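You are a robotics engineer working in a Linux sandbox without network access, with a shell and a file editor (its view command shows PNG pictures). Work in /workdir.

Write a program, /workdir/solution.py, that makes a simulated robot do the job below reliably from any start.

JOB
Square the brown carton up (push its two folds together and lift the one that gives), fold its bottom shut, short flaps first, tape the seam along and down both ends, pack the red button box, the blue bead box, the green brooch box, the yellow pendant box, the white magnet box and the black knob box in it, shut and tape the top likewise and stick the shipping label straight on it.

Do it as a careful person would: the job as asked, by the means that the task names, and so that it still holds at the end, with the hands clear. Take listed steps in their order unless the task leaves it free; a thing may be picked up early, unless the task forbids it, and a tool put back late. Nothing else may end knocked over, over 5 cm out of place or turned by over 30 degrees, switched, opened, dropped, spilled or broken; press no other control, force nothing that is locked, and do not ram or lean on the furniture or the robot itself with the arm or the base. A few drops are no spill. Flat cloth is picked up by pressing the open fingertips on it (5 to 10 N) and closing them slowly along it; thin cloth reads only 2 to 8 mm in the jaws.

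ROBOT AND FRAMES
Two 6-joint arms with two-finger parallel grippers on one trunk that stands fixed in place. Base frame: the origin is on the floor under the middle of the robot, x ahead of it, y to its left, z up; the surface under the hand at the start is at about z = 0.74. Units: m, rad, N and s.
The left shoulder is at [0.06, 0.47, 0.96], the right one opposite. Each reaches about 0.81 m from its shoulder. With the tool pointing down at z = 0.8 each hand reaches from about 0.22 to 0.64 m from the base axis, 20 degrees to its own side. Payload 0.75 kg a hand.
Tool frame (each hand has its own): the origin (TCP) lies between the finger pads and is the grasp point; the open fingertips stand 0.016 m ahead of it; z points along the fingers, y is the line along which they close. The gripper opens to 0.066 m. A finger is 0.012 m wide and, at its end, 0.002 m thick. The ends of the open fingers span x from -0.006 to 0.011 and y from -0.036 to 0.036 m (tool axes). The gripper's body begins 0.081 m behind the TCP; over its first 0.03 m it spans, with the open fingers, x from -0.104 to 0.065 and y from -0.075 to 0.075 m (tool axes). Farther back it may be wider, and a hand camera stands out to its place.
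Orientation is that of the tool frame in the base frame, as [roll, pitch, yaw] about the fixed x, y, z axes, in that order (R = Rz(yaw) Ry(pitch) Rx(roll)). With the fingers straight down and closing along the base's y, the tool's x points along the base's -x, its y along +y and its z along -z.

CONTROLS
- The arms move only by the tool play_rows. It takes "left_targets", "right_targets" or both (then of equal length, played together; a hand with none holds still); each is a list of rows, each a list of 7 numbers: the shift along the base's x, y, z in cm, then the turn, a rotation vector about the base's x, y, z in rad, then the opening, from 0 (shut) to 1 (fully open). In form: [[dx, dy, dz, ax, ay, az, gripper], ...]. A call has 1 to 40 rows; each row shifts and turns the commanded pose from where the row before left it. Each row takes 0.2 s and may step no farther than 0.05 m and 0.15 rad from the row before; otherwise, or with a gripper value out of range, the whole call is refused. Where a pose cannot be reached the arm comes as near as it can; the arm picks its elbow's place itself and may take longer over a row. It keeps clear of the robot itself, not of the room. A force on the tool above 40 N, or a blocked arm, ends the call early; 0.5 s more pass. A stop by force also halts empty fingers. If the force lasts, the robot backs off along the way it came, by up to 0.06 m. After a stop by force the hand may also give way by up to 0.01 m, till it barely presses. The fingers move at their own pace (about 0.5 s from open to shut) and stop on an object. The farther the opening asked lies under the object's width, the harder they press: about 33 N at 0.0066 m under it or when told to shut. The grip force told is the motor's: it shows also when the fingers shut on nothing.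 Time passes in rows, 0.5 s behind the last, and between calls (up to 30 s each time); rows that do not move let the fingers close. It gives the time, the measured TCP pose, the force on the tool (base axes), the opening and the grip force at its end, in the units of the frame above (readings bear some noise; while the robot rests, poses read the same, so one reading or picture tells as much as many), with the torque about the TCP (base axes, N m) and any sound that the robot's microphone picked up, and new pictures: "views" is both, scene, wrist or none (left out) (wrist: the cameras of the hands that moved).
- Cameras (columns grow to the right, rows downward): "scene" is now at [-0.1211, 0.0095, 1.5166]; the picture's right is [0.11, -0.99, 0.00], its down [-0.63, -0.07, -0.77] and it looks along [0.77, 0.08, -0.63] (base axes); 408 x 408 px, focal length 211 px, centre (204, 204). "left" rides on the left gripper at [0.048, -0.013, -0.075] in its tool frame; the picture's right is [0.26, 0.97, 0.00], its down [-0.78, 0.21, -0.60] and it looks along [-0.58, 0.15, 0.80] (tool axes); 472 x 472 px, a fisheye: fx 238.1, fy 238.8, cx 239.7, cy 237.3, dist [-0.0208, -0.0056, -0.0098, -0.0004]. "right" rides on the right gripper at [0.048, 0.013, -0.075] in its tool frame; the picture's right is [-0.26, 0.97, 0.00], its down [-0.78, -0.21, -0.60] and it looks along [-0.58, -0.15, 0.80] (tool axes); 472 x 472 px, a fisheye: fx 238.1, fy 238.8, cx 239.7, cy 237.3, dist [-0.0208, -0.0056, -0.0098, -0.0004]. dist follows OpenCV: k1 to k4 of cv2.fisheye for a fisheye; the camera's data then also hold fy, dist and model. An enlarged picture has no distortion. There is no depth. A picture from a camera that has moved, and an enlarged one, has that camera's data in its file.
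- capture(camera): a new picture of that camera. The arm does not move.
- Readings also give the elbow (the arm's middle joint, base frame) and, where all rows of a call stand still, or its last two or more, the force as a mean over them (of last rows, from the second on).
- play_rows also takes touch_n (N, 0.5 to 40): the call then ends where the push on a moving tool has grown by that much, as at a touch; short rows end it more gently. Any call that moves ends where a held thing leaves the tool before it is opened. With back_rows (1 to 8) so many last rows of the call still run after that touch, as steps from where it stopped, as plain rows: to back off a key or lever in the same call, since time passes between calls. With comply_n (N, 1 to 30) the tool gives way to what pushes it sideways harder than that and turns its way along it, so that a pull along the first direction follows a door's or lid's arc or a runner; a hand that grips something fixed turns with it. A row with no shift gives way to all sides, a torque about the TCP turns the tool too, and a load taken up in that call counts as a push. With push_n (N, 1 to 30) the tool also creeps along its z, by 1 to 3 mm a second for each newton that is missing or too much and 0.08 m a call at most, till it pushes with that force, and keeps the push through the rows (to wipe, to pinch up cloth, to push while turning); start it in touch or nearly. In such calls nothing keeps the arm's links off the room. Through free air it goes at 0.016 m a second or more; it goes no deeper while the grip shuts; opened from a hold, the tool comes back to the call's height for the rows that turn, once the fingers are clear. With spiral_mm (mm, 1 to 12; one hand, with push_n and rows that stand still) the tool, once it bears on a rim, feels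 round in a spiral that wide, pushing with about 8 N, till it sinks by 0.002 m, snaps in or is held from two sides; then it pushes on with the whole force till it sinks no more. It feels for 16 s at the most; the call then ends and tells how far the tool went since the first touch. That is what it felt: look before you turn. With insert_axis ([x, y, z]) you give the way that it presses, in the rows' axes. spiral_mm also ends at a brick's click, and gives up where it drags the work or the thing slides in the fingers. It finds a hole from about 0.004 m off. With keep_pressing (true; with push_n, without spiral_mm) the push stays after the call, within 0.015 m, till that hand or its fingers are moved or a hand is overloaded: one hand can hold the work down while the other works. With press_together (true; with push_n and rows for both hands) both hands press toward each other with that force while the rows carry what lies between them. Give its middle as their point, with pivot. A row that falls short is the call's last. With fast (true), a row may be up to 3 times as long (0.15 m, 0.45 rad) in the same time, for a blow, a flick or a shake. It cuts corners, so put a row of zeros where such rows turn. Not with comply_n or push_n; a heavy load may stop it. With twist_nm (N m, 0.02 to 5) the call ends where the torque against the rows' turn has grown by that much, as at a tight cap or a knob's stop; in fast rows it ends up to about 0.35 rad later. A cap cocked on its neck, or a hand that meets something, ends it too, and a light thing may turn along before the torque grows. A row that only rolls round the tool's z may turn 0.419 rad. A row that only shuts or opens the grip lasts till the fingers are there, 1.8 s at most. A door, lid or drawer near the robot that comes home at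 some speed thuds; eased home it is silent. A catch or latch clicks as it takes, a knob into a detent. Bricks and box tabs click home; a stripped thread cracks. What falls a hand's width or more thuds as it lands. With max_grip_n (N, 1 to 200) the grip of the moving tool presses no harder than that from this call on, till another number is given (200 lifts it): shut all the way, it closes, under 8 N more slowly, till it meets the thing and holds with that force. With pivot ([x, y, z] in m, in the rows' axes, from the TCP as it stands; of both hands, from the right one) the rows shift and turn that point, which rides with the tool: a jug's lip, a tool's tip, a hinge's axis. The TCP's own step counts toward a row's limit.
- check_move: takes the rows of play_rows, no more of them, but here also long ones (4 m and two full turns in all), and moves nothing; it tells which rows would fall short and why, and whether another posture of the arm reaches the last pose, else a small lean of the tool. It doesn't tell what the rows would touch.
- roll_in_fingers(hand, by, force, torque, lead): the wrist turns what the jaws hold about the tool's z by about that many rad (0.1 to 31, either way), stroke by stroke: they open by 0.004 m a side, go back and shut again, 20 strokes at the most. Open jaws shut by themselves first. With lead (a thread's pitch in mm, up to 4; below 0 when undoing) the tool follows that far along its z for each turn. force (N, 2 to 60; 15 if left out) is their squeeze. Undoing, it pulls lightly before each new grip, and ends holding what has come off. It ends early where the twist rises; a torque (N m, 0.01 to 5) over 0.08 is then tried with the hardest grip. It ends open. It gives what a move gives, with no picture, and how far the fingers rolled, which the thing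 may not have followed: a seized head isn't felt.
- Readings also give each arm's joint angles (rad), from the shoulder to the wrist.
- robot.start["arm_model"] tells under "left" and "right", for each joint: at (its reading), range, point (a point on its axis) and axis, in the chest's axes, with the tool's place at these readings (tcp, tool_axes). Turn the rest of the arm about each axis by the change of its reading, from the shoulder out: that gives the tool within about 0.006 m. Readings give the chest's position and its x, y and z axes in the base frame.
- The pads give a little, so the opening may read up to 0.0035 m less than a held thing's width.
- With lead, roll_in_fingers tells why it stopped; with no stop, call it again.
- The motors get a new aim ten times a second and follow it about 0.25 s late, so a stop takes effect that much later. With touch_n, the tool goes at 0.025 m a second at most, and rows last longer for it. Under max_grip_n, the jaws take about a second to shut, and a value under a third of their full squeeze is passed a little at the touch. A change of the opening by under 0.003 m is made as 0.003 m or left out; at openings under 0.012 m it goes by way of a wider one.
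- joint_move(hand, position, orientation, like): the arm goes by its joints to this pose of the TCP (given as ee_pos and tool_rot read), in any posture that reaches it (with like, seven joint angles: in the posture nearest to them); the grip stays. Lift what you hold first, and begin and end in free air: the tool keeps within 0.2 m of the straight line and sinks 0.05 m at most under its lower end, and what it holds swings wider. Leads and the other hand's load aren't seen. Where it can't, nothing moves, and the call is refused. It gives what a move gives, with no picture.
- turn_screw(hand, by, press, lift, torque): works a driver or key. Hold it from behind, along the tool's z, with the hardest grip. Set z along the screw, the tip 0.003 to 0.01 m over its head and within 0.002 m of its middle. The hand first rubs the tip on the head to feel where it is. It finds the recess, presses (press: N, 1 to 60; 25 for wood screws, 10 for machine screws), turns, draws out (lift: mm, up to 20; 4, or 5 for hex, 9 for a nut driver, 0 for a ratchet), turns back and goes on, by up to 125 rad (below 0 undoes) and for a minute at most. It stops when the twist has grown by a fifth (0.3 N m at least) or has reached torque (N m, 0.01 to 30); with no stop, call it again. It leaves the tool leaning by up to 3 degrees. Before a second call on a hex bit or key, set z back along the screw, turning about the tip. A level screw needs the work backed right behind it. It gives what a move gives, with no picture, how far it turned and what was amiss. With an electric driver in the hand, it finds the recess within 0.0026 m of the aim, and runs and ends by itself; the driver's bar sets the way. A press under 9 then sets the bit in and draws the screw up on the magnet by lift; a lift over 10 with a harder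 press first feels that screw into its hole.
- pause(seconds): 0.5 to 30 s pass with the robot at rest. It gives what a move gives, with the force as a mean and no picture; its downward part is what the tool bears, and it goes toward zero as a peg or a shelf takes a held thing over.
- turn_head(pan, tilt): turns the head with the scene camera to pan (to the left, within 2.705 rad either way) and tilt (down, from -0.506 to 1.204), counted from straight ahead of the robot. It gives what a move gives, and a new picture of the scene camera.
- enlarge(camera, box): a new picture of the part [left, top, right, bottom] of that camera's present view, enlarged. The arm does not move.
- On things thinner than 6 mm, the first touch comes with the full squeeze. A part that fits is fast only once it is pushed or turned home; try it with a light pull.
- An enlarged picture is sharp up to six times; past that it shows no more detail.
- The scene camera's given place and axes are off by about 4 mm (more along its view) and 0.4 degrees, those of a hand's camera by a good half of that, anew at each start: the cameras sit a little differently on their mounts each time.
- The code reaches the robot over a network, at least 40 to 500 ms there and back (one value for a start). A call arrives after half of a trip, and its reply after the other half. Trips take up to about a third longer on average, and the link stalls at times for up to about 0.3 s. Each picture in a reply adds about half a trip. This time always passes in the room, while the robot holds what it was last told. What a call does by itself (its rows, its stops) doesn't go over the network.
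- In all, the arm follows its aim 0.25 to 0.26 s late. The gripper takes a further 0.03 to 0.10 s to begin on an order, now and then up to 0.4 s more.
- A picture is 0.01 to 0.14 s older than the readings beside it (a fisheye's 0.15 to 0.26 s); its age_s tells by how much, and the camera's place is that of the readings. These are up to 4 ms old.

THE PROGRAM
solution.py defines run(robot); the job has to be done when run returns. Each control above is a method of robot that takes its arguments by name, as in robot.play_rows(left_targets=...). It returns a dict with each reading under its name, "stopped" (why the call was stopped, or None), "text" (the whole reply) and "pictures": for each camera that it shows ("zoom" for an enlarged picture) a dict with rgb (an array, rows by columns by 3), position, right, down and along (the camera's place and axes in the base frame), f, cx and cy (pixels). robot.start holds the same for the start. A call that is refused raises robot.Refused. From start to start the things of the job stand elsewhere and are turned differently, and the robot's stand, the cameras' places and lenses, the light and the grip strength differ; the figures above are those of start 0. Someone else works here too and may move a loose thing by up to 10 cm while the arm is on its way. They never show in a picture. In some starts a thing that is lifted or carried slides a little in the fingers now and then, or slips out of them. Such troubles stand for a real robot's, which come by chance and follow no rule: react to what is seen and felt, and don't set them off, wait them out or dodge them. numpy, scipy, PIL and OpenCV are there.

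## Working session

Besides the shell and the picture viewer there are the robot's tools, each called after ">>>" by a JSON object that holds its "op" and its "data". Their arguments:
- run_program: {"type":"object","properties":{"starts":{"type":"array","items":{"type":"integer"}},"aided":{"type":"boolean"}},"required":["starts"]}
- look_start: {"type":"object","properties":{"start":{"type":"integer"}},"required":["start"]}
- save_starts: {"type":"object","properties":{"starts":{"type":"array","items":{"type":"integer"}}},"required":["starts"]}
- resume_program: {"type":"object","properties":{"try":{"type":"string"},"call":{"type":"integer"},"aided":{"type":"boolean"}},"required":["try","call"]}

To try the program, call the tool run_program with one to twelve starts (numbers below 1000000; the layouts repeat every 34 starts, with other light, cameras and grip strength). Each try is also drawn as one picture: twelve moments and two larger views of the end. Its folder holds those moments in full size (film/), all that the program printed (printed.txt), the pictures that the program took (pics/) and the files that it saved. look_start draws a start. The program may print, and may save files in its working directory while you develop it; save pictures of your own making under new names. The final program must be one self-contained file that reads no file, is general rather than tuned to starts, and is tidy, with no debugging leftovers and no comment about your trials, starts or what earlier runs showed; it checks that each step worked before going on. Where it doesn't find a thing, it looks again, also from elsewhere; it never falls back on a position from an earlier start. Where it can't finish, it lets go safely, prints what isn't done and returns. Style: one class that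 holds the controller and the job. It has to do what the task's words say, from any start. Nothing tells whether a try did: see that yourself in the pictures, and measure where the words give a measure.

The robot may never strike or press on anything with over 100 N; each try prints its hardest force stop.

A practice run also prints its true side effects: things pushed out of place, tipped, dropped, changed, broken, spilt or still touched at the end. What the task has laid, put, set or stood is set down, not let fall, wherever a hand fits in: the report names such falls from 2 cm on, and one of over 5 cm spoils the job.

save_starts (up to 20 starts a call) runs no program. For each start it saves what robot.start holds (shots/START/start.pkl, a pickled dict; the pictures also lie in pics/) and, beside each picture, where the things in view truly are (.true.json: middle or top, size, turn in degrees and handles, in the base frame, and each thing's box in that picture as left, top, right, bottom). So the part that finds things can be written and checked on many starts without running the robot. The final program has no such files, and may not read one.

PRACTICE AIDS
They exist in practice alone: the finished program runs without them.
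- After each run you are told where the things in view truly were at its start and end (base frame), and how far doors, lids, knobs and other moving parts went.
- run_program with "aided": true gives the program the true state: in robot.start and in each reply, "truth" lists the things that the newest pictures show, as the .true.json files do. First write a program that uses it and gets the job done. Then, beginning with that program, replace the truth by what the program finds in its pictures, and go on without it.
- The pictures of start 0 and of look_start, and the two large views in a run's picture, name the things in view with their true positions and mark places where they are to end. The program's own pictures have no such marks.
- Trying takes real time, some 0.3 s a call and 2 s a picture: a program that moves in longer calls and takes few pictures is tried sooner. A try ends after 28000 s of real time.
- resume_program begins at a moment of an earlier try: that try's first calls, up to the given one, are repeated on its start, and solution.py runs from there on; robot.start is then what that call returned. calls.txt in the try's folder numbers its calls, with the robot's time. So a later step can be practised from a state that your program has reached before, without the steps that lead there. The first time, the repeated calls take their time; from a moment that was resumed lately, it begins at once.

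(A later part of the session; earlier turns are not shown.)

```bash
cd /workdir && sed -n 1,300p src/f_job.py
```

```text
    # ------------------------------------------------------------ squaring the carton up

    def slide_flat(self, goal):
        """Drag the flat carton under the fingertips till it lies square to the robot at a goal."""
        def fingers(t, height):
            phi = self.carton.phi + t * (90 - self.carton.phi)
            middle = self.carton.centre + t * (goal - self.carton.centre) + (TABLE + height) * UP
            return [tip_corner(middle + 0.105 * s * level_axes(phi)[0], aim(phi + 90 + 90 * s, 15)) for s in (1, -1)]

        top = WIDTH * sin(self.carton.theta)
        self.approach_carton(lambda: fingers(0, top + 0.075))
        self.arrive(*fingers(0, top + 0.035))
        self.push_both([fingers(t, 0.007) for t in np.linspace(0, 1.08, 5)], step=0.008)
        self.move(*fingers(1, top + 0.075))
        self.find_carton(centre=goal, phi=90, slack=0.04, theta_slack=30 * (top > 0.025))

    def on_folds(self, theta, squeeze, start, goal, lift=0.0, slid=0.0):
        """Waypoints that hold the two folds with the carton opened to an angle.

        The left hand stands on the table till the carton rocks on its lower edge, which keeps
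        the push level; from then on the carton slides from a start to a goal."""
        t = np.clip((theta - 68) / 50, slid, 1)
        phi = start.phi + t * (90 - start.phi)
        u = level_axes(phi)[0]
        edge = ((1 - t) * (start.centre + WIDTH / 2 * cos(start.theta) * u) + t * goal - LENGTH / 2 * u
                + (TABLE + CARD + lift) * UP)
        rock = max(0, theta - 60) / 2
        left = edge + LENGTH * (cos(rock) * u + sin(rock) * UP) - 0.002 * UP
        right = edge + WIDTH * (sin(theta - rock) * UP - cos(theta - rock) * u)
        inward, left_share = unit(right - left), min(squeeze / 2, 0.008 + rock / 5000)
        return (tip_corner(left + left_share * inward, aim(phi + 180, min(45, 15 + 1.5 * rock))),
                tip_corner(right - (squeeze - left_share) * inward, aim(phi, 15 + min(theta, 90) / 3)))

    def crack_open(self, goal, aim_off):
        """Push the folds together and lift the right one; if the carton gives, open it all the way."""
        def fingers(squeeze, lift=0.0):
            left, right = self.on_folds(self.carton.theta, squeeze, self.carton, goal, lift)
            return (left[0] + 0.004 * (squeeze < 0) * UP, *left[1:]), (right[0] + aim_off * UP, *right[1:])

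        self.approach_carton(lambda: fingers(-0.024, 0.07))
        start = self.carton
        self.arrive(*fingers(-0.024, 0.016))
        for squeeze in (-0.021, -0.014, -0.008, -0.003):
            self.move(*fingers(squeeze), step=0.006, touching=(LEFT,))
        with suppress(RuntimeError):
            self.push(*fingers(0.014), step=0.004)
            self.push_both([self.on_folds(start.theta + more, squeeze, start, goal)
                            for more, squeeze in ((8, 0.026), (18, 0.03), (28, 0.026))], step=0.008)
        left, right = (position + axes @ vec(-0.006, 0, 0.016) for position, axes in map(self.pose, SIDE))
        theta = np.degrees(np.arcsin(np.clip((right[2] - TABLE - CARD) / WIDTH, 0, 1)))
        centre = left - (LENGTH + WIDTH * cos(theta)) / 2 * level_axes(start.phi)[0]
        self.find_carton(centre=centre * vec(1, 1, 0), theta=theta, theta_slack=90)
        if self.carton.theta > start.theta + 18:
            self.overbend(start, goal)
        else:
            self.move_both([self.on_folds(theta, -0.03, start, goal, lift) for lift in (0.005, 0.07)], step=0.012)

    def overbend(self, start, goal):
        """Bend the creases well past square, so that the carton springs back to just short of square."""
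        self.push_both([self.on_folds(theta, 0.022, start, goal) for theta in np.linspace(self.carton.theta + 10, 133, 10)])
        self.reading = self.robot.pause(seconds=6)
        self.push_both([self.on_folds(theta, 0.012, start, goal, slid=1) for theta in (120, 105, 90)])
        self.move_both([self.on_folds(90, squeeze, start, goal, lift, 1) for squeeze, lift in ((-0.08, 0.015), (-0.1, 0.08))])
        self.carton = changed(self.carton, centre=goal, phi=90, theta=80)

    def plan_spots(self):
        """Choose where to work between the two boards; returns a place for the flat carton, short of the tape roll."""
        left = min(box.centre[1] for box in self.boxes) - 0.055
        right = (self.gun.centre + rot_z(self.gun.phi) @ vec(-0.075, 0.067, 0))[1]
        self.spot = vec(np.clip(self.gun.centre[0] - 0.1, 0.385, 0.4), np.clip(-0.005, right + 0.133, left - 0.143), 0)
        self.packing_spot = vec(0.365, min(0.05, left - 0.125), 0)
        return vec(max(0.345, self.gun.centre[0] - 0.085), (left + right) / 2, 0)

    def square_up(self):
        flat_place = self.plan_spots()
        goal = vec(0.455, np.clip(0.02, flat_place[1] - 0.04, flat_place[1] + 0.02), 0)
        aims, slides = [0.0, 0.0015, -0.0015, 0.003, -0.003] * 2, 0
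        for _ in range(14):
            # Pictures tell the height of a flat carton's upper fold less well than it is known.
            start = self.carton = changed(self.carton, theta=FLAT) if self.carton.theta < FLAT + 4 else self.carton
            if start.theta > 62:
                return
            astray = max(norm((start.centre - flat_place) * (0.6, 1, 0)) / 0.009, abs(start.phi - 90) / 4)
            if start.theta < 30 and astray > (1 if start.theta < 10 else 3) + slides // 2:
                self.slide_flat(flat_place)
                slides += 1
            elif aims:
                self.crack_open(goal, aims.pop(0))
                self.step_aside(LEFT, RIGHT)
                self.find_carton(slack=0.04, theta_slack=90)
        raise RuntimeError('the carton does not open')

    def stand_up(self):
        """Stand the carton bottom up by its upper flap, which the right hand keeps hold of."""
        def flap_grip(back=0.0, lift=0.0):
            centre, axes, _ = carton_blocks(self.carton)[4 + FAR_FLAP]
            tool = rot_z(self.carton.phi - 90) @ rot_y(-90) @ aim(90, 30)
            return centre + axes @ vec(-0.04, 0.008, 0) - back * tool[:, 2] + lift * UP, tool, 0.6

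        if self.carton.stance != LYING:
            return
        self.square_up()
        self.approach_carton(lambda: (None, flap_grip(0.07, 0.03)))
        self.arrive(right=flap_grip(0.055))
        self.arrive(right=flap_grip())
        self.pinch_card(RIGHT)
        carton, (grip, tool, _) = self.carton, flap_grip()
        lever = grip - carton.centre - (TABLE + CARD + WIDTH / 2 * sin(carton.theta)) * UP

        def raised(t, lift):
            swing = rot_y(90 * t) @ rot_z(t * (90 - carton.phi))
            height = TABLE + WIDTH / 2 * cos(90 * t) + (FLAP + HEIGHT / 2) * sin(90 * t) + lift
            return carton.centre + t * (self.spot - carton.centre) + height * UP + swing @ lever, swing @ tool, 0

        self.carton = changed(carton, stance=INVERTED, centre=self.spot, phi=90)
        self.move(right=[raised(t, 0.025 * min(1, 3 * t)) for t in np.arange(1, 7) / 6], step=0.015)
        self.push(right=raised(1, 0.002), step=0.008)
        # A new grip lets the carton settle, in case it has slid in the fingers.
        self.grip(RIGHT, 0.3)
        self.pinch_card(RIGHT)
        self.push(right=(self.pose(RIGHT)[0] - 0.002 * UP, None, None))
        self.find_carton(slack=0.03, theta_slack=12)

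    # ------------------------------------------------------------ shutting an end

    def holds_card(self, hand):
        return 0.001 < self.width(hand) < 0.012

    def pinch_card(self, hand):
        self.grip(hand, 0)
        if not self.holds_card(hand):
            raise RuntimeError(f'the {hand} hand missed the flap')

    def on_flap(self, flap, angle, radius, off, aside=0.0):
        """The point at a radius from a flap's hinge and `off` its outer face, were it folded in by an angle."""
        u, v = level_axes(self.carton.phi)
        out, along = ((-v, u), (u, v), (v, u), (-u, v))[flap]
        hinge = (self.carton.centre + ((LENGTH if flap % 2 else WIDTH) - CARD) / 2 * out
                 + (RIM[self.carton.stance] - flap % 2 * CARD) * UP)
        return (hinge + aside * along + radius * (cos(angle) * UP - sin(angle) * out)
                + (CARD + off) * (cos(angle) * out + sin(angle) * UP))

    def crease_left_flap(self):
        """With the far flap held, bend the left flap far in; that also pushes the carton square.

        The push is high up and close to the held wall, so that the flap gives before the walls do."""
        v = level_axes(self.carton.phi)[1]
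        skew = max(0, WIDTH * cos(self.carton.theta))
        far_wall = carton_blocks(self.carton)[FAR_FLAP][0] * vec(1, 1, 0)
        self.carton = squared = changed(self.carton, centre=far_wall - (WIDTH + CARD) / 2 * v, theta=90)
        aside = (self.pose(RIGHT)[0] - squared.centre) @ v - np.clip(0.6 * skew, 0.016, 0.035)

        def fingers(angle, radius, off=0.0):
            return tip(self.on_flap(LEFT_FLAP, angle, radius, off, aside), aim(self.carton.phi + 205, 45), 0)

        self.travel(left=fingers(0, 0.12, 0.04))
        self.arrive(left=fingers(0, 0.062, 0.03))
        self.push(left=[fingers(angle, np.interp(angle, (65, 108), (0.062, 0.044))) for angle in range(0, 109, 12)],
                  step=0.008, hold=5)
        self.move(left=[fingers(angle, 0.045, 0.01) for angle in (75, 45)] + [fingers(10, 0.12, 0.03)])
        near, _, far, right = squared.flaps
        self.find_carton(flaps=[near, 55, far, right], theta_slack=20, flap_slack=30)
        if self.carton.flaps[LEFT_FLAP] < 47 or norm(self.carton.centre - squared.centre) > 0.02:
            raise RuntimeError('the left flap does not fold')

    def short_flaps_held(self):
        """Judged by three angles together, as the far flap then points at the camera and shades the others."""
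        _, left, far, right = self.carton.flaps
        return far > 36 and left + far + right > 170

    def fold_flaps(self):
        """With the far flap held, fold the short flaps down and lay the far flap over them.

        The left hand grips the near flap so deep that its inner finger holds the left flap down,
        and leans it over both short flaps while the right hand goes from the right to the far flap.
        The right hand then holds the carton down, as it may cling to the left hand's finger."""
        if not self.holds_card(RIGHT):
            self.straighten_flaps()
        self.crease_left_flap()
        phi, rest = self.carton.phi, min(15, self.carton.flaps[NEAR_FLAP])
        u, v = level_axes(phi)
        hinge = self.on_flap(NEAR_FLAP, 0, 0, -CARD)
        grip, tool, _ = tip(hinge + 0.068 * u + 0.002 * (UP - v), aim(phi + 180, 47), 0)
        edge = grip + FLAP * (cos(rest) * UP + sin(rest) * v)
        self.arrive(left=(edge + 0.035 * UP + 0.03 * u, tool, 0.6))
        self.push(left=[(edge - 0.018 * UP + 0.02 * u, None, 0.6), (grip + 0.05 * UP + 0.015 * u, None, 0.5)])
        if self.short_by(LEFT) > 0.012:
            raise RuntimeError('the left hand does not get over the near flap')
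        self.push(left=[(grip + 0.025 * UP, None, 0.45), (grip, None, 0.45)])
        self.pinch_card(LEFT)
        self.withdraw(RIGHT, 0.6)

        def near(angle):
            swing = turned(np.radians(angle) * u)
            return hinge + swing @ (grip - hinge), swing @ tool, 0

        def right(angle, radius, off=0.0, aside=-0.025):
            return tip(self.on_flap(RIGHT_FLAP, angle, radius, off + 0.003, aside), aim(phi, 45), 0.4)

        def far(angle, radius, off=0.0):
            flare = FLAP * sin(max(0, -angle))
            return tip(self.on_flap(FAR_FLAP, max(0, angle), radius, off + flare + 0.004, -0.048), aim(phi, 45), 0)

        self.travel(right=right(0, 0.12, 0.04))
        self.arrive(right=right(0, 0.055, 0.025))
        self.push(right=[right(angle, 0.055 - min(angle, 75) / 4400) for angle in range(0, 106, 15)]
                  + [right(105, 0.038, 0, 0.015)])
        self.push(left=[near(angle) for angle in np.linspace(10, 44, 5)])
        self.move(right=[right(60, 0.05, 0.02, 0.015), right(20, 0.09, 0.04, 0.015)], step=0.015)
        behind = far(min(rest, 0), 0.055, 0.022)
        self.arrive(right=[(behind[0] + lift * UP - back * u, *behind[1:])
                           for lift, back in ((0.065, 0.09), (0.045, 0.03), (0, 0))])
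        self.push(right=[far(angle, 0.055 - max(angle, 0) / 9000) for angle in np.linspace(min(rest, 0), 100, 10)])
        felt_down = self.short_by(RIGHT) < 0.021
        self.push(left=[near(angle) for angle in (38, 30, 20)])
        self.grip(LEFT, 0.4)
        self.move(left=(near(20)[0] + turned(np.radians(20) * u) @ (0.1 * UP + 0.04 * u), None, None))
        self.move(right=[far(angle, 0.05, 0.005) for angle in (75, 45, 25)] + [far(15, 0.1, 0.03)])
        self.carton = changed(self.carton, flaps=[20, 85, 47, 85])
        self.step_aside(LEFT, RIGHT)
        self.find_carton(flap_slack=50)
        if not (self.short_flaps_held() or felt_down and self.carton.flaps[LEFT_FLAP] > 65):
            raise RuntimeError('the far flap does not stay over the short flaps')

    def carton_at(self, spot, phi, leeway):
        return norm(self.carton.centre - spot) < 0.015 * leeway and abs(self.carton.phi - phi) < 5 * leeway

    def shift_carton(self, spot, phi, leeway=1):
        """Slide the standing carton to a spot and turn it, as far at a time as the hands reach.

        They hold two opposite corners, or the short flaps while the top is open."""
        def fingers(t, off, lift=0.0):
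            heading = self.carton.phi + t * (phi - self.carton.phi)
            u, v = level_axes(heading)
            middle = self.carton.centre + t * (spot - self.carton.centre) + (RIM[self.carton.stance] - 0.032 + lift) * UP
            if top_open:
                return [(middle + s * LENGTH / 2 * u - 0.02 * v + (0.08 + lift) * UP,
                         aim(heading - 90, 20 + 80 * stretch), 0.7 * (off > 0)) for s in (1, -1)]
            corner = (LENGTH / 2 + lift) * u + WIDTH / 2 * diagonal * v + (off - 0.033) * unit(u + diagonal * v)
            return [tip(middle + s * corner,
                        turned(stretch * vec(-s, -1, 0)) @ aim(heading + 90 + 90 * s - 45 * diagonal, 25), 1)
                    for s in (1, -1)]

        def within_reach(t):
            return all(self.ease_at(hand, *place[:2]) > least
                       for off, lift, least in ((0, 0, 0.2), (0.035, 0, 0), (0.04, 0.04, 0.2))
                       for hand, place in zip(SIDE, fingers(t, off, lift)))

        top_open = self.carton.stance == UPRIGHT and max(self.carton.flaps) < 15
        for _ in range(5):
            if self.carton_at(spot, phi, leeway):
                return
            ways = []
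            for stretch, diagonal in product((0, 0.25), (1, -1)):
                ways.append((list(takewhile(within_reach, np.linspace(0, 1, 9))), stretch, diagonal))
            way, stretch, diagonal = max(ways, key=lambda entry: len(entry[0]))
            if len(way) < 2:
                break
            self.approach_carton(lambda: fingers(0, 0.04, 0.04))
            self.arrive(*fingers(0, 0.03))
            self.push_both([fingers(t, -0.004) for t in 3 * top_open * [0] + way])
            self.move_both([fingers(way[-1], 0.035), fingers(way[-1], 0.04, 0.04)])
            self.carton = changed(self.carton, centre=self.carton.centre + way[-1] * (spot - self.carton.centre),
                                  phi=self.carton.phi + way[-1] * (phi - self.carton.phi))
            self.step_aside(LEFT, RIGHT)
            self.find_carton()
        raise RuntimeError('the carton does not go to its place')

    def shut_end(self):
        """Fold the short flaps in, turn the carton for taping and crease both long flaps down.

        The far one goes first, so that the hand on it keeps the carton from sliding."""
        def fingers(angle, radius, off=0.0):
            phi = self.carton.phi
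            return (tip(self.on_flap(FAR_FLAP, angle, radius, off, 0.005), aim(phi + 135, 47), 0),
                    tip(self.on_flap(NEAR_FLAP, angle, radius, off, -0.005), aim(phi - 55, 45), 0))

        if not self.short_flaps_held():
            self.fold_flaps()
        self.shift_carton(self.spot, TAPING_HEADING)
        self.approach_carton(lambda: fingers(10, 0.11, 0.04))
        self.arrive(*fingers(10, 0.055, 0.02))
        far, near = zip(*[fingers(angle, 0.055 - angle / 6400) for angle in range(15, 91, 15)], fingers(90, 0.041, -0.008))
        self.push(left=list(far))
        self.push(right=list(near), hold=10)
        self.move_both([fingers(75, 0.045), fingers(55, 0.05), fingers(35, 0.06, 0.02), fingers(20, 0.09, 0.05)],
                       step=0.015)
        self.carton = changed(self.carton, flaps=[47, 87, 47, 87])
        self.step_aside(LEFT, RIGHT)
        self.find_carton(flap_slack=35)
        if min(self.carton.flaps[NEAR_FLAP], self.carton.flaps[FAR_FLAP]) < 36:
            raise RuntimeError('the long flaps do not fold')

    # ------------------------------------------------------------ taping

    def holding_gun(self, origin, axes):
        """Waypoint that puts the held gun at a place."""
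        tool = axes @ self.held_gun.axes.T
        return origin - tool @ self.held_gun.origin, tool, 0
```

```bash
cd /workdir && sed -n 300,600p src/f_job.py
```

```text
    def fetch_gun(self):
        def handle(back):
            grip = self.gun.centre + axes_of(self.gun) @ GUN_GRIP
            tool = max((axes_of(self.gun) @ aim(0, lean, 180) for lean in (GUN_LEAN[self.carton.stance], 20)),
                       key=lambda axes: min(0.4, self.ease_at(RIGHT, grip, axes)))
            return grip - back * tool[:, 2], tool, 0.7

        if self.held_gun:
            self.return_gun()
        if self.gun_home:
            self.recover_gun()
        self.shift_carton(self.spot, TAPING_HEADING, 1.5)
        self.approach(self.gun, RIGHT, lambda: handle(0.07))
        self.grip_gun(*handle(0))
        self.gun_home = self.gun_home or changed(self.gun)
        self.travel(right=[(handle(0)[0] + 0.09 * UP, handle(0)[1], 0), *self.gun_swing()])

    def grip_gun(self, position, tool, opening):
        self.arrive(right=(position - 0.05 * tool[:, 2], tool, opening))
        self.arrive(right=(position, tool, opening), step=0.012)
        self.grip(RIGHT, 0)
        if not 0.018 < self.width(RIGHT) < 0.034:
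            raise RuntimeError('the hand missed the handle of the tape gun')
        position, tool = self.pose(RIGHT)
        self.note_held_gun(SimpleNamespace(origin=(self.gun.centre - position) @ tool, axes=tool.T @ axes_of(self.gun)))

    def plan_regrip(self):
        """A grip on the fallen gun's handle, and the same with the gun on its board and as near the right way as can be."""
        def waypoint(gun, grip):
            return gun.centre + axes_of(gun) @ vec(-0.06, GUN_GRIP[1], 0), axes_of(gun) @ grip, 0.8

        def fits(gun, grip):
            return self.fitness(RIGHT, waypoint(gun, grip), obstacles + blocks_of(gun)[1:]) > 0.5

        obstacles, home = self.obstacles(but=self.gun), self.gun_home
        grips = [rot_x(side) @ aim(0, lean, flip)
                 for lean, side, flip in product((35, 15, 55, -5, -25), range(0, 360, 90), (180, 0))]
        grips = [grip for grip in grips if fits(self.gun, grip)]
        for roll, turn in product((0, 35, -35, 105, -105, 180), (0, 30, -30, 60, -60, 150, -150, 180)):
            goal = resting(changed(home, centre=home.centre + vec(-0.025, 0.01, 0), phi=home.phi + turn, rest=rot_x(roll)), BOARD)
            if gap_between(blocks_of(goal), obstacles) > 0.01:
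                for grip in (grip for grip in grips if fits(goal, grip)):
                    return waypoint(self.gun, grip), waypoint(goal, grip), goal
        return None

    def recover_gun(self):
        """Bring the fallen gun back to its board and roll it right side up there, a part of the way with each grip.

        Its nose sags in such a grip, so it is lifted high and laid down nose first."""
        for _ in range(6):
            if self.gun.lost_at is not None:
                self.find_fallen(self.gun, RIGHT)
            if (norm(self.gun.centre - self.gun_home.centre) < 0.07
                    and norm(turn_of(axes_of(self.gun) @ axes_of(self.gun_home).T)) < 0.6):
                return
            if not self.plan_regrip():
                self.shift_carton(self.packing_spot, 90)
            if not (plan := self.plan_regrip()):
                break
            (start, tool, opening), (end, end_tool, _), goal = plan
            self.travel(right=(start - 0.07 * tool[:, 2], tool, opening))
            self.gun.lost_at = self.gun.centre
            self.grip_gun(start, tool, opening)
            self.move(right=(start + 0.17 * UP + 0.04 * self.inward(RIGHT), None, None))
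            self.travel(right=(end + 0.17 * UP + 0.06 * axes_of(goal)[:, 0], end_tool, 0))
            self.push(right=[(end + lift * UP, None, None) for lift in (0.06, 0.004)])
            self.gun = changed(goal, lost_at=goal.centre)
            self.note_held_gun(None)
            self.withdraw(RIGHT, 1, 0.1)
            self.move(right=(self.arms[RIGHT].position + 0.08 * UP, None, None))
        raise RuntimeError('the tape gun has slipped out and cannot be taken up again')

    def settle_gun(self):
        """If the gun has sagged in the fingers, push it back with the left hand while it hangs nose down."""
        wanted = GUN_LEAN[self.carton.stance]
        grip = vec(0.4, -0.03, 1.19)

        def finger(off):
            return tip(grip + rot_z(55) @ vec(0.02 + off, -0.024, -0.108), aim(-100, 60), 0)

        for further in (0.0, 0.006, 0.012, None):
            self.find_held_gun()
            if np.degrees(np.arcsin(self.held_gun.axes[2, 0])) < wanted + 6:
                return
            if further is not None:
                self.travel(right=(grip, aim(55, 90 - wanted), 0))
                self.travel(left=finger(0.08))
                self.push(left=finger(-further), step=0.008, hold=1)
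                self.move(left=finger(0.08))
                self.travel(right=self.gun_swing()[1])
        raise RuntimeError('the tape gun sits askew in the hand')

    def gun_swing(self):
        """Waypoints on which the gun turns between lying level and hanging nose down."""
        y = min(self.gun_home.centre[1], self.spot[1] - 0.25)
        return (vec(0.46, y, 1.0), aim(45, 45, -80), 0), (vec(0.48, y + 0.05, 1.12), aim(55, 65), 0)

    def note_held_gun(self, held):
        arm, self.held_gun = self.arms[RIGHT], held
        arm.laden, arm.load = bool(held), gun_blocks(held.origin, held.axes) if held else []

    def return_gun(self):
        def home(lift):
            return self.holding_gun(self.gun_home.centre + lift * UP, axes_of(self.gun_home) @ rot_y(-3))

        self.travel(right=[*self.gun_swing()[::-1], home(0.09), home(0.02)])
        self.push(right=home(0.002))
        self.gun, self.gun_home = self.gun_home, None
        self.note_held_gun(None)
        self.withdraw(RIGHT, 0.7, 0.045)
        self.move(right=(self.arms[RIGHT].position + 0.06 * UP, None, None))

    def roller_at(self, along, height, tilt, aside=0.0, twist=0.0):
        """Waypoint that puts the gun's roller over the seam, with the nose down and tilted back.

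        A twist tilts the hand farther than the gun, which presses the roller on."""
        u, v = level_axes(self.carton.phi)
        nose = -cos(tilt) * UP - sin(tilt) * u
        axes = np.c_[nose, np.cross(-v, nose), -v]
        position, tool, _ = self.holding_gun(self.on_top(along, aside, height) - axes @ GUN_ROLLER, axes)
        return position, turned(-np.radians(twist) * v) @ tool, 0

    def roll(self, *places):
        self.push(right=[self.roller_at(*place) for place in places], step=0.006, turn=0.06)

    def press_on_wall(self, along, height, tilt, twist, give):
        """Twist the roller onto an end wall till the arm gives by so much; returns the twist that this takes."""
        arm, roller = self.arms[RIGHT], self.held_gun.origin + self.held_gun.axes @ GUN_ROLLER
        for _ in range(3):
            self.roll((along, height, tilt, 0, twist))
            position, tool = self.pose(RIGHT)
            lack = give - abs((arm.position - position + (arm.axes - tool) @ roller) @ level_axes(self.carton.phi)[0])
            if lack < 0.001:
                break
            twist += np.sign(along) * min(4, 700 * lack)
        return twist

    def on_top(self, along, aside, height):
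        u, v = level_axes(self.carton.phi)
        return self.carton.centre + along * u + aside * v + (RIM[self.carton.stance] + 0.003 + height) * UP

    def hold_top(self, along, aside, heading, lean, opening=1):
        tool = aim(self.carton.phi + heading, lean)
        self.travel(left=tip(self.on_top(along, aside, 0.08), tool, opening))
        self.arrive(left=tip(self.on_top(along, aside, 0.06), tool, opening))
        self.push(left=tip(self.on_top(along, aside, -0.011), tool, opening), step=0.008)

    def let_go_of_top(self):
        self.move(left=[(self.arms[LEFT].position + 0.05 * UP, None, None),
                        tip(self.on_top(0.02, 0.15, 0.09), aim(self.carton.phi + 120, 35), 1)])

    def lay_tape(self):
        """Roll one strip up the far end, along the seam and down the near end, and tear it off.

        The left hand holds the carton down, always out of the gun's way. Tape is heard to rip
        off the roll as it is laid, and to snap where it is cut."""
        self.fetch_gun()
        self.settle_gun()
        self.approach_carton(lambda: (None, self.roller_at(-0.15, 0.03, -8, -0.07)))
        if not self.carton_at(self.spot, TAPING_HEADING, 2):
            raise RuntimeError('the carton has left its place')
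        self.find_held_gun()
        self.hold_top(0.07, 0, 180, 30)
        self.carton = changed(self.carton, flaps=[90] * 4)
        # The gun swings in from the wrist; stretched out any farther, the shoulder could not raise it again.
        self.move(right=[self.roller_at(-0.135, -0.02, -1, -0.01), self.roller_at(-0.135, -0.06, -1)], step=0.015)
        self.move(right=self.roller_at(-0.127, -0.049, -2.5), step=0.004)
        self.heard = ''
        twist = self.press_on_wall(-0.088, -0.045, -8, 0, 0.024)
        self.roll((-0.088, -0.032, -8, 0, twist))
        started, self.heard = 'rip' in self.heard, ''
        self.roll((-0.088, -0.004, -8, 0, twist), (-0.09, 0.022, -8))
        self.move(right=self.roller_at(-0.097, 0.018, -8))
        snug = self.width(RIGHT)
        self.roll((-0.097, -0.018, -10, -0.005), (-0.01, -0.018, -12, -0.005))
        # Pressed down, the gun twists and prises the jaws apart, and its roller runs ahead by as much.
        end = 0.093 - 9 * np.clip(self.width(RIGHT) - snug, 0, 0.003)
        self.let_go_of_top()
        self.hold_top(-0.055, 0.057, 102, 47, 0)
        self.roll((0.05, -0.018, -12, -0.005), (end, -0.018, -5, -0.005))
        self.move(right=[self.roller_at(end, 0.018, -5)] + [self.roller_at(0.105, 0.018, t) for t in (15, 35, 59)])
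        self.let_go_of_top()
        with suppress(RuntimeError):
            self.find_held_gun()
        self.find_carton()
        self.hold_top(-0.03, 0.01, 120, 35)
        self.arrive(right=[self.roller_at(0.128, 0.015, 59), self.roller_at(0.128, -0.024, 59)], step=0.008)
        twist = self.press_on_wall(0.109, -0.032, 57, 10, 0.016)
        self.roll((0.109, -0.04, 57, 0, twist))
        whole = 'snap' not in self.heard
        self.roll((0.109, -0.056, 57, 0, twist))
        self.move(right=[self.roller_at(*place) for place in (
            (0.116, -0.054, 57), (0.133, -0.048, 56, -0.03), (0.145, -0.035, 52, -0.09), (0.135, 0.04, 30, -0.13),
            (0.05, 0.1, 0, -0.15))], step=0.015)
        self.let_go_of_top()
        self.travel(right=self.gun_swing()[1])
        self.find_carton()
        if not (started and whole and self.tape_is_on()):
            raise RuntimeError('the tape does not cover the seam and both ends')

    # ------------------------------------------------------------ turning the carton over

    def roll_over(self, spot, depth, height, overhang, hold_at, **outcome):
        """Lift the carton by its end walls and tip it a quarter turn toward the robot, onto a spot.

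        Depth and height include the open flaps, which put its middle `overhang` behind that of the walls.
        The hands turn only till the carton tips on by itself."""
        def fingers(angle, off, lift=0.0):
            t = min(1, angle / 50)
            facing = rot_z((self.carton.phi - 90) * (1 - t))
            start = self.carton.centre + overhang * level_axes(self.carton.phi)[1]
            behind = t * (depth * cos(max(angle, 50)) + height * (1 - sin(max(angle, 50)))) / 2
            middle = (start + t * (spot - start)
                      + vec(behind, 0, TABLE + (depth * sin(angle) + height * cos(angle)) / 2 + lift))
            return [tip(middle + facing @ rot_y(-angle) @ vec(hold_at[0], s * (0.11 + off), hold_at[1]),
                        facing @ rot_y(45 - min(angle, 55)) @ aim(-90 * s, 35, -90 * s), 0) for s in (1, -1)]

        self.approach_carton(lambda: fingers(0, 0.05, 0.04))
        self.arrive(*fingers(0, 0.02))
        self.push(*fingers(0, -0.008), step=0.008, hold=1)
        try:
            self.push_both([fingers(angle, -0.008, 0.015) for angle in (0, 15, 30, 45, 55)])
            self.push_both([fingers(angle, -0.008, (75 - angle) / 5000) for angle in (60, 70, 80, 90)], step=0.008)
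            self.move_both([fingers(90, 0.025), fingers(90, 0.06, 0.06)])
        finally:
            self.carton = changed(self.carton, phi=90, **outcome)
        self.find_carton(slack=0.04, theta_slack=3)

    def lay_on_side(self):
        if self.carton.stance == INVERTED:
            self.shift_carton(self.spot, 90)
            self.roll_over(self.spot, WIDTH, HEIGHT + FLAP + CARD, 0, (0.03, 0.026),
                           stance=LYING, centre=self.spot - vec(FLAP / 2, 0, 0))

    def set_upright(self):
        if self.carton.stance == LYING:
            self.roll_over(self.packing_spot, HEIGHT + FLAP + CARD, WIDTH, FLAP / 2, (-0.004, 0.045),
                           stance=UPRIGHT, centre=self.packing_spot, theta=180 - self.carton.theta, flaps=[0] * 4)

    # ------------------------------------------------------------ packing

    def spread_flaps(self):
        """Bend the long flaps outward to make room for the hand."""
        def fingers(angle, radius, off=0.0):
            return [tip(self.on_flap(flap, -angle, radius, -2 * CARD - off), aim(self.carton.phi + heading, 30), 0)
                    for flap, heading in ((FAR_FLAP, 180), (NEAR_FLAP, 0))]

        self.shift_carton(self.packing_spot, 90)
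        self.approach_carton(lambda: fingers(0, 0.12, 0.018))
        self.arrive(*fingers(0, 0.055, 0.018))
        self.push_both([fingers(angle, 0.055 - angle / 9000) for angle in np.linspace(0, 85, 7)])
        self.move_both([fingers(60, 0.05), fingers(34, 0.05, 0.005), fingers(20, 0.05, 0.02), fingers(0, 0.12, 0.018)])
        self.carton = changed(self.carton, flaps=[-33, 0, -33, 0])
        self.step_aside(LEFT, RIGHT)
        self.find_carton(flap_slack=35)
        if max(self.carton.flaps[NEAR_FLAP], self.carton.flaps[FAR_FLAP]) > -20:
            raise RuntimeError('the long flaps do not stay spread')

    def way_to_box(self, box, heading):
        """Waypoints down to a grip on a box that leans as near a heading as there is room for, or None."""
        headings = sorted((abs(wrap(heading_of(side) - heading - 90)) + 200 * abs(side[2]), heading_of(side) - 90)
                          for side in (*axes_of(box).T, *-axes_of(box).T) if abs(side[2]) < 0.6)
        obstacles, best, best_fitness = self.obstacles(but=box), None, 0
        for slant, (lean, aside), (_, toward) in product(
                (0, 0.5, 1), ((20, 0), (5, 0), (40, 0), (20, 20), (20, -20)), headings):
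            tool = aim(toward, lean) @ rot_x(aside)
            out = unit((1 - slant) * UP - slant * tool[:, 2])
            way = [(box.centre + 0.011 * UP + distance * out, tool, 1) for distance in (0.12, 0.07, 0.035, 0.015, 0)]
            fitness = min(self.fitness(LEFT, waypoint, obstacles) for waypoint in way)
            if fitness > 0.7:
                return way
            if fitness > best_fitness:
                best, best_fitness = way, fitness
        return best

    def pick_box(self, box, heading):
        def way():
            if not (waypoints := self.way_to_box(box, heading)):
                raise RuntimeError(f'the hand cannot get at the {box.name}')
            return waypoints

        box.lost_at = box.centre
        self.approach(box, LEFT, lambda: way()[1])
        high, _, near, _, grip = way()
        self.arrive(left=near)
        self.move(left=grip, step=0.006)
        self.grip(LEFT, 0, force=15)
        self.check_held(box)
        position, tool = self.pose(LEFT)
        box.lost_at, box.home = None, box.home or (position, tool)
        self.held_box, self.arms[LEFT].load = box, placed(blocks_of(box), -position @ tool, tool.T)
        self.move(left=(high[0], None, None))
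        self.check_held(box)

    def check_held(self, box):
        if not 0.028 < self.width(LEFT) < 0.058:
            raise RuntimeError(f'the {box.name} is not in the hand')

    def let_go_of_box(self, opening):
        self.held_box, self.arms[LEFT].load = None, []
```

```bash
cd /workdir && sed -n 595,850p src/f_job.py; cat src/z_tail.py
```

```text
    def check_held(self, box):
        if not 0.028 < self.width(LEFT) < 0.058:
            raise RuntimeError(f'the {box.name} is not in the hand')

    def let_go_of_box(self, opening):
        self.held_box, self.arms[LEFT].load = None, []
        self.grip(LEFT, opening)

    def put_box_back(self):
        position, tool = self.held_box.home
        self.travel(left=(position + 0.07 * UP, tool, None))
        self.push(left=(position + 0.004 * UP, None, None))
        self.held_box.lost_at = position
        self.let_go_of_box(1)
        self.move(left=(position + 0.1 * UP, None, None))

    def in_carton(self, box):
        """The box as the carton's frame has it, or None if it lies outside."""
        box = placed_thing(box, -self.carton.centre @ rot_z(self.carton.phi), -self.carton.phi)
        return box if (np.abs(box.centre[:2]) < (LENGTH / 2, WIDTH / 2)).all() else None

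    def note_packed(self, box):
        self.packed.append(self.in_carton(box))
        self.boxes = [other for other in self.boxes if other.name != box.name]

    def filling(self, slot):
        """How high a place in the carton is filled; of two places as high, the more evenly filled is less."""
        heights = [z for box in self.packed for x, y, z in skin(blocks_of(box), 0.006)
                   if max(abs(x - COLUMN * slot[0]), abs(y + ROW * slot[1])) < 0.024]
        return round((max(heights, default=TABLE) - TABLE) / 0.02), -len(heights)

    def retake_box(self, box, heading):
        """Take up a box that has slipped into the carton; if the hand cannot, the box stays there."""
        try:
            self.pick_box(box, heading)
        except RuntimeError:
            self.free_hands()
            self.find_carton()
        if not self.held_box:
            self.find_fallen(box, LEFT)
            if self.in_carton(box):
                print(f'The {box.name} slipped into the carton and lies there as it fell.')
                self.note_packed(box)

    def fetch_box(self, heading):
        """Take the first box that the hand can get at; the carton is slid aside if it leaves no room."""
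        for box in (box for box in self.boxes if box.lost_at is not None):
            self.find_fallen(box, LEFT)
            if self.in_carton(box):
                return self.retake_box(box, heading)
        self.shift_carton(self.packing_spot, 90, 2.5)
        if not any(self.way_to_box(box, heading) for box in self.boxes):
            self.shift_carton(vec(self.packing_spot[0], *self.spot[1:]), 90)
        self.pick_box(next((box for box in self.boxes if self.way_to_box(box, heading)), self.boxes[0]), heading)

    def stow_box(self, column, row):
        """Set the held box down in the carton; in the end places it leans so that the hand clears the short flap."""
        def slot(rise, high=False):
            u, v = level_axes(self.carton.phi)
            leaning = turned(np.radians((11 if high else 22) * column) * v)
            tool = aim(self.carton.phi - 180 + 90 * row, 5 if high and row < 0 else 20)
            place = (self.carton.centre + COLUMN * column * u + (ROW - 0.003 * (rise > 0)) * row * v
                     + (TABLE + 0.038 + 0.0077 * abs(column)) * UP)
            return place + rise * (UP - 0.16 * column * u), leaning @ tool, None

        self.approach_carton(lambda: (slot(0.175, high=True), None))
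        self.arrive(left=slot(0.08))
        for rise in (0.03, 0.015, 0):
            self.push(left=slot(rise))
            if self.pose(LEFT)[0][2] > slot(rise)[0][2] + 0.012:
                break
        self.check_held(self.held_box)
        floor = TABLE + 2 * CARD + self.pose(LEFT)[0][2] - slot(0)[0][2]
        self.note_packed(resting(loose(self.held_box.name, slot(0)[0], self.carton.phi), floor))
        self.let_go_of_box(0.88)
        self.move(left=[slot(0.06), slot(0.175, high=True)], step=0.02)

    def pack_box(self):
        waiting, (column, row) = len(self.boxes), min(SLOTS, key=self.filling)
        for _ in range(4):
            if len(self.boxes) < max(waiting, 1):
                return
            if not self.held_box:
                self.fetch_box(45 * row - 45)
            if self.held_box and self.carton_at(self.packing_spot, 90, 2.5):
                self.stow_box(column, row)
            elif self.held_box:
                self.put_box_back()
        raise RuntimeError('a box does not get into the carton')

    def straighten_flaps(self):
        """Bring both long flaps upright; the right hand keeps hold of the far one."""
        def fingers(spread, height, opening):
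            u, v = level_axes(self.carton.phi)
            return [(self.carton.centre + s * (0.015 + height / 2) * u + (RIM[self.carton.stance] + height) * UP
                     - s * (WIDTH / 2 - 0.052 * spread * sin(self.carton.flaps[flap])) * v,
                     aim(self.carton.phi + 90 + 90 * s, 30), opening) for s, flap in ((1, NEAR_FLAP), (-1, FAR_FLAP))]

        self.shift_carton(self.spot if self.carton.stance == INVERTED else self.packing_spot, 90, 1.7)
        self.approach_carton(lambda: fingers(1, 0.13, 0.85))
        self.arrive(*fingers(1, 0.1, 0.85))
        self.push_both([fingers(1, 0.053, 0.85), fingers(0.55, 0.051, 0.4), fingers(0, 0.05, 0)], step=0.01)
        for hand in SIDE:
            self.pinch_card(hand)
        self.grip(LEFT, 0.7)
        self.move(left=fingers(0.2, 0.13, 0.7)[0])
        self.find_carton(flaps=list(np.minimum(self.carton.flaps * vec(0.4, 1, 0, 1), 57)), flap_slack=15)

    # ------------------------------------------------------------ labelling

    @staticmethod
    def at_label_corner(centre, phi, back=0.0, opening=0.0):
        tool = aim(phi + 70, 78, 90)
        return centre + rot_z(phi) @ vec(-0.052, -0.03, 0) - back * tool[:, 2], tool, opening

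    def fetch_label(self):
        """Pinch the label by a free corner and pull it off its feeder."""
        def corner(out, up, *more):
            return self.at_label_corner(self.label.centre + rot_z(self.label.phi) @ vec(-out, 0, up), self.label.phi, *more)

        self.shift_carton(vec(0.415, *self.spot[1:]), TAPING_HEADING)
        self.approach(self.label, RIGHT, lambda: corner(0, 0.01, 0.07, 0.3))
        self.arrive(right=corner(0, 0, 0.04, 0.3))
        self.arrive(right=corner(0, 0, 0, 0.3), step=0.01)
        self.grip(RIGHT, 0)
        self.move(right=[corner(0.04, 0.012), corner(0.07, 0.07)], step=0.01)
        self.move(right=corner(0.04, 0.17))
        if fit_loose(self.scene_look(self.label.centre, 0.15), self.label, 0.004):
            raise RuntimeError('the label stays on its feeder')
        self.arms[RIGHT].load = [block((-0.01, -0.001, 0), (0.01, 0.001, 0.02))]

    def lay_label(self):
        """Lay the label lengthwise on the top, far end first, and hold it down while the fingers leave it.

        The hand makes up for however far the label has turned in the fingers."""
        def over_carton(along, height, turn=0.0):
            position, tool, _ = self.at_label_corner(self.on_top(along, LABEL_ASIDE, height), self.carton.phi - 180)
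            return position, rot_z(-turn) @ tool, 0

        if self.arms[RIGHT].load:
            self.approach_carton(lambda: (None, over_carton(-0.01, 0.13)))
            self.arrive(right=over_carton(-0.01, 0.08))
            askew = fit_held_label(self.scene_view(self.on_top(0, 0, 0.06), 0.17), *self.pose(RIGHT), self.carton.phi - 180)
            self.arrive(right=over_carton(-0.01, 0.07, askew))
            self.move(right=[over_carton(-0.008, 0.04, askew), over_carton(0, 0.008, askew)], step=0.006)
            self.arms[RIGHT].load = []
            spot = self.on_top(-0.02, LABEL_ASIDE, 0)
            self.travel(left=self.dabbing(spot, 0.05))
            self.push(left=self.dabbing(spot, -0.008), step=0.008)
            self.withdraw(RIGHT, 0.2, 0.04)
            self.move(right=(self.arms[RIGHT].position + 0.08 * UP, None, None))
            self.move(left=self.dabbing(spot, 0.05))

    def dabbing(self, point, height):
        return tip(point + height * UP, aim(self.carton.phi + 120, 30), 0)

    def label_on_top(self):
        self.step_aside(LEFT, RIGHT)
        self.find_carton()
        expected = loose(LABEL, self.on_top(0, LABEL_ASIDE, 0), self.carton.phi)
        label = fit_loose(self.scene_look(expected.centre, 0.16), expected, 0.07)
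        if not label:
            raise RuntimeError('the label is not on the carton')
        return label

    def dab_label(self):
        label = self.label_on_top()
        spots = [label.centre + rot_z(label.phi) @ vec(along, aside, 0)
                 for along, aside in ((0.015, 0), (0.042, 0.022), (0.042, -0.022), (-0.042, -0.022), (-0.042, 0.022))]
        self.travel(left=self.dabbing(spots[0], 0.05))
        for spot in spots:
            self.push(left=[self.dabbing(spot, height) for height in (0.02, -0.008, -0.008, 0.02)], step=0.01)
        self.move(left=self.dabbing(spots[-1], 0.05))
        if abs(wrap(self.label_on_top().phi - self.carton.phi, 180)) > 8:
            raise RuntimeError('the label sits crooked')

    # ------------------------------------------------------------ the job

    def way_out(self, hand):
        """Up, unless an empty hand gets much clearer of the things by drawing back along its fingers."""
        arm, obstacles = self.arms[hand], self.obstacles()
        up, back = (sum(self.fitness(hand, (arm.position + distance * way, arm.axes, arm.opening), obstacles, 0.015)
                        for distance in (0.03, 0.06, 0.09)) for way in (UP, -arm.axes[:, 2]))
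        return -arm.axes[:, 2] if back > up + 0.8 and not arm.load else UP

    def free_hands(self):
        """Lift the hands off their work; they keep what they still carry."""
        for hand, arm in self.arms.items():
            with suppress(RuntimeError):
                self.push(**{hand: (*self.pose(hand), None)})
            if self.width(hand) < 0.015 and (self.held_box if hand == LEFT else self.held_gun):
                self.note_loss(hand)
            with suppress(RuntimeError):
                if not arm.load:
                    self.grip(hand, min(1, self.width(hand) / FULL_OPENING + 0.3))
            for shift in (0.09 * self.way_out(hand), 0.08 * arm.laden * self.inward(hand)):
                with suppress(RuntimeError):
                    self.move(**{hand: (arm.position + shift, None, None)}, step=0.015)
        for hand in SIDE:
            with suppress(RuntimeError):
                self.step_aside(hand)

    def note_loss(self, hand):
        if hand == LEFT:
            self.held_box.lost_at = self.pose(hand)[0]
            self.held_box, self.arms[hand].load = None, []
        else:
            self.gun.lost_at = self.pose(hand)[0]
            self.note_held_gun(None)

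    def attempt(self, action, tries=6):
        """Do an action; after a mishap free the hands, see how the carton stands now and try again."""
        for tries_left in reversed(range(tries)):
            before = self.carton
            try:
                return action()
            except RuntimeError:
                self.free_hands()
                if not tries_left:
                    raise
            if before:
                self.seek_carton(self.carton, before)

    def steps(self):
        """Each part of the job with its actions."""
        taping = [self.lay_tape, self.return_gun]
        return [('find the things', [self.calibrate, self.survey]),
                ('square the carton up', [self.square_up]),
                ('fold the bottom shut', [self.stand_up, self.shut_end]),
                ('tape the bottom', taping),
                ('turn the carton over', [self.lay_on_side, self.set_upright, self.spread_flaps]),
                ('pack all the boxes', [self.pack_box] * len(BOXES)),
                ('fold the top shut', [self.shut_end]),
                ('tape the top', taping),
                ('stick the label on', [self.fetch_label, self.lay_label, self.dab_label])]

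    def put_things_back(self):
        if self.held_gun:
            self.return_gun()
        if self.held_box:
            self.put_box_back()

    def do_job(self):
        steps = self.steps()
        try:
            while steps:
                for action in steps[0][1]:
                    self.attempt(action)
                del steps[0]
        except (RuntimeError, self.robot.Refused) as error:
            print(f'Stopped: {error}. Not done: {"; ".join(name for name, _ in steps)}.')
            with suppress(RuntimeError, self.robot.Refused):
                self.attempt(self.put_things_back)


def run(robot):
    CartonPacker(robot).do_job()
```

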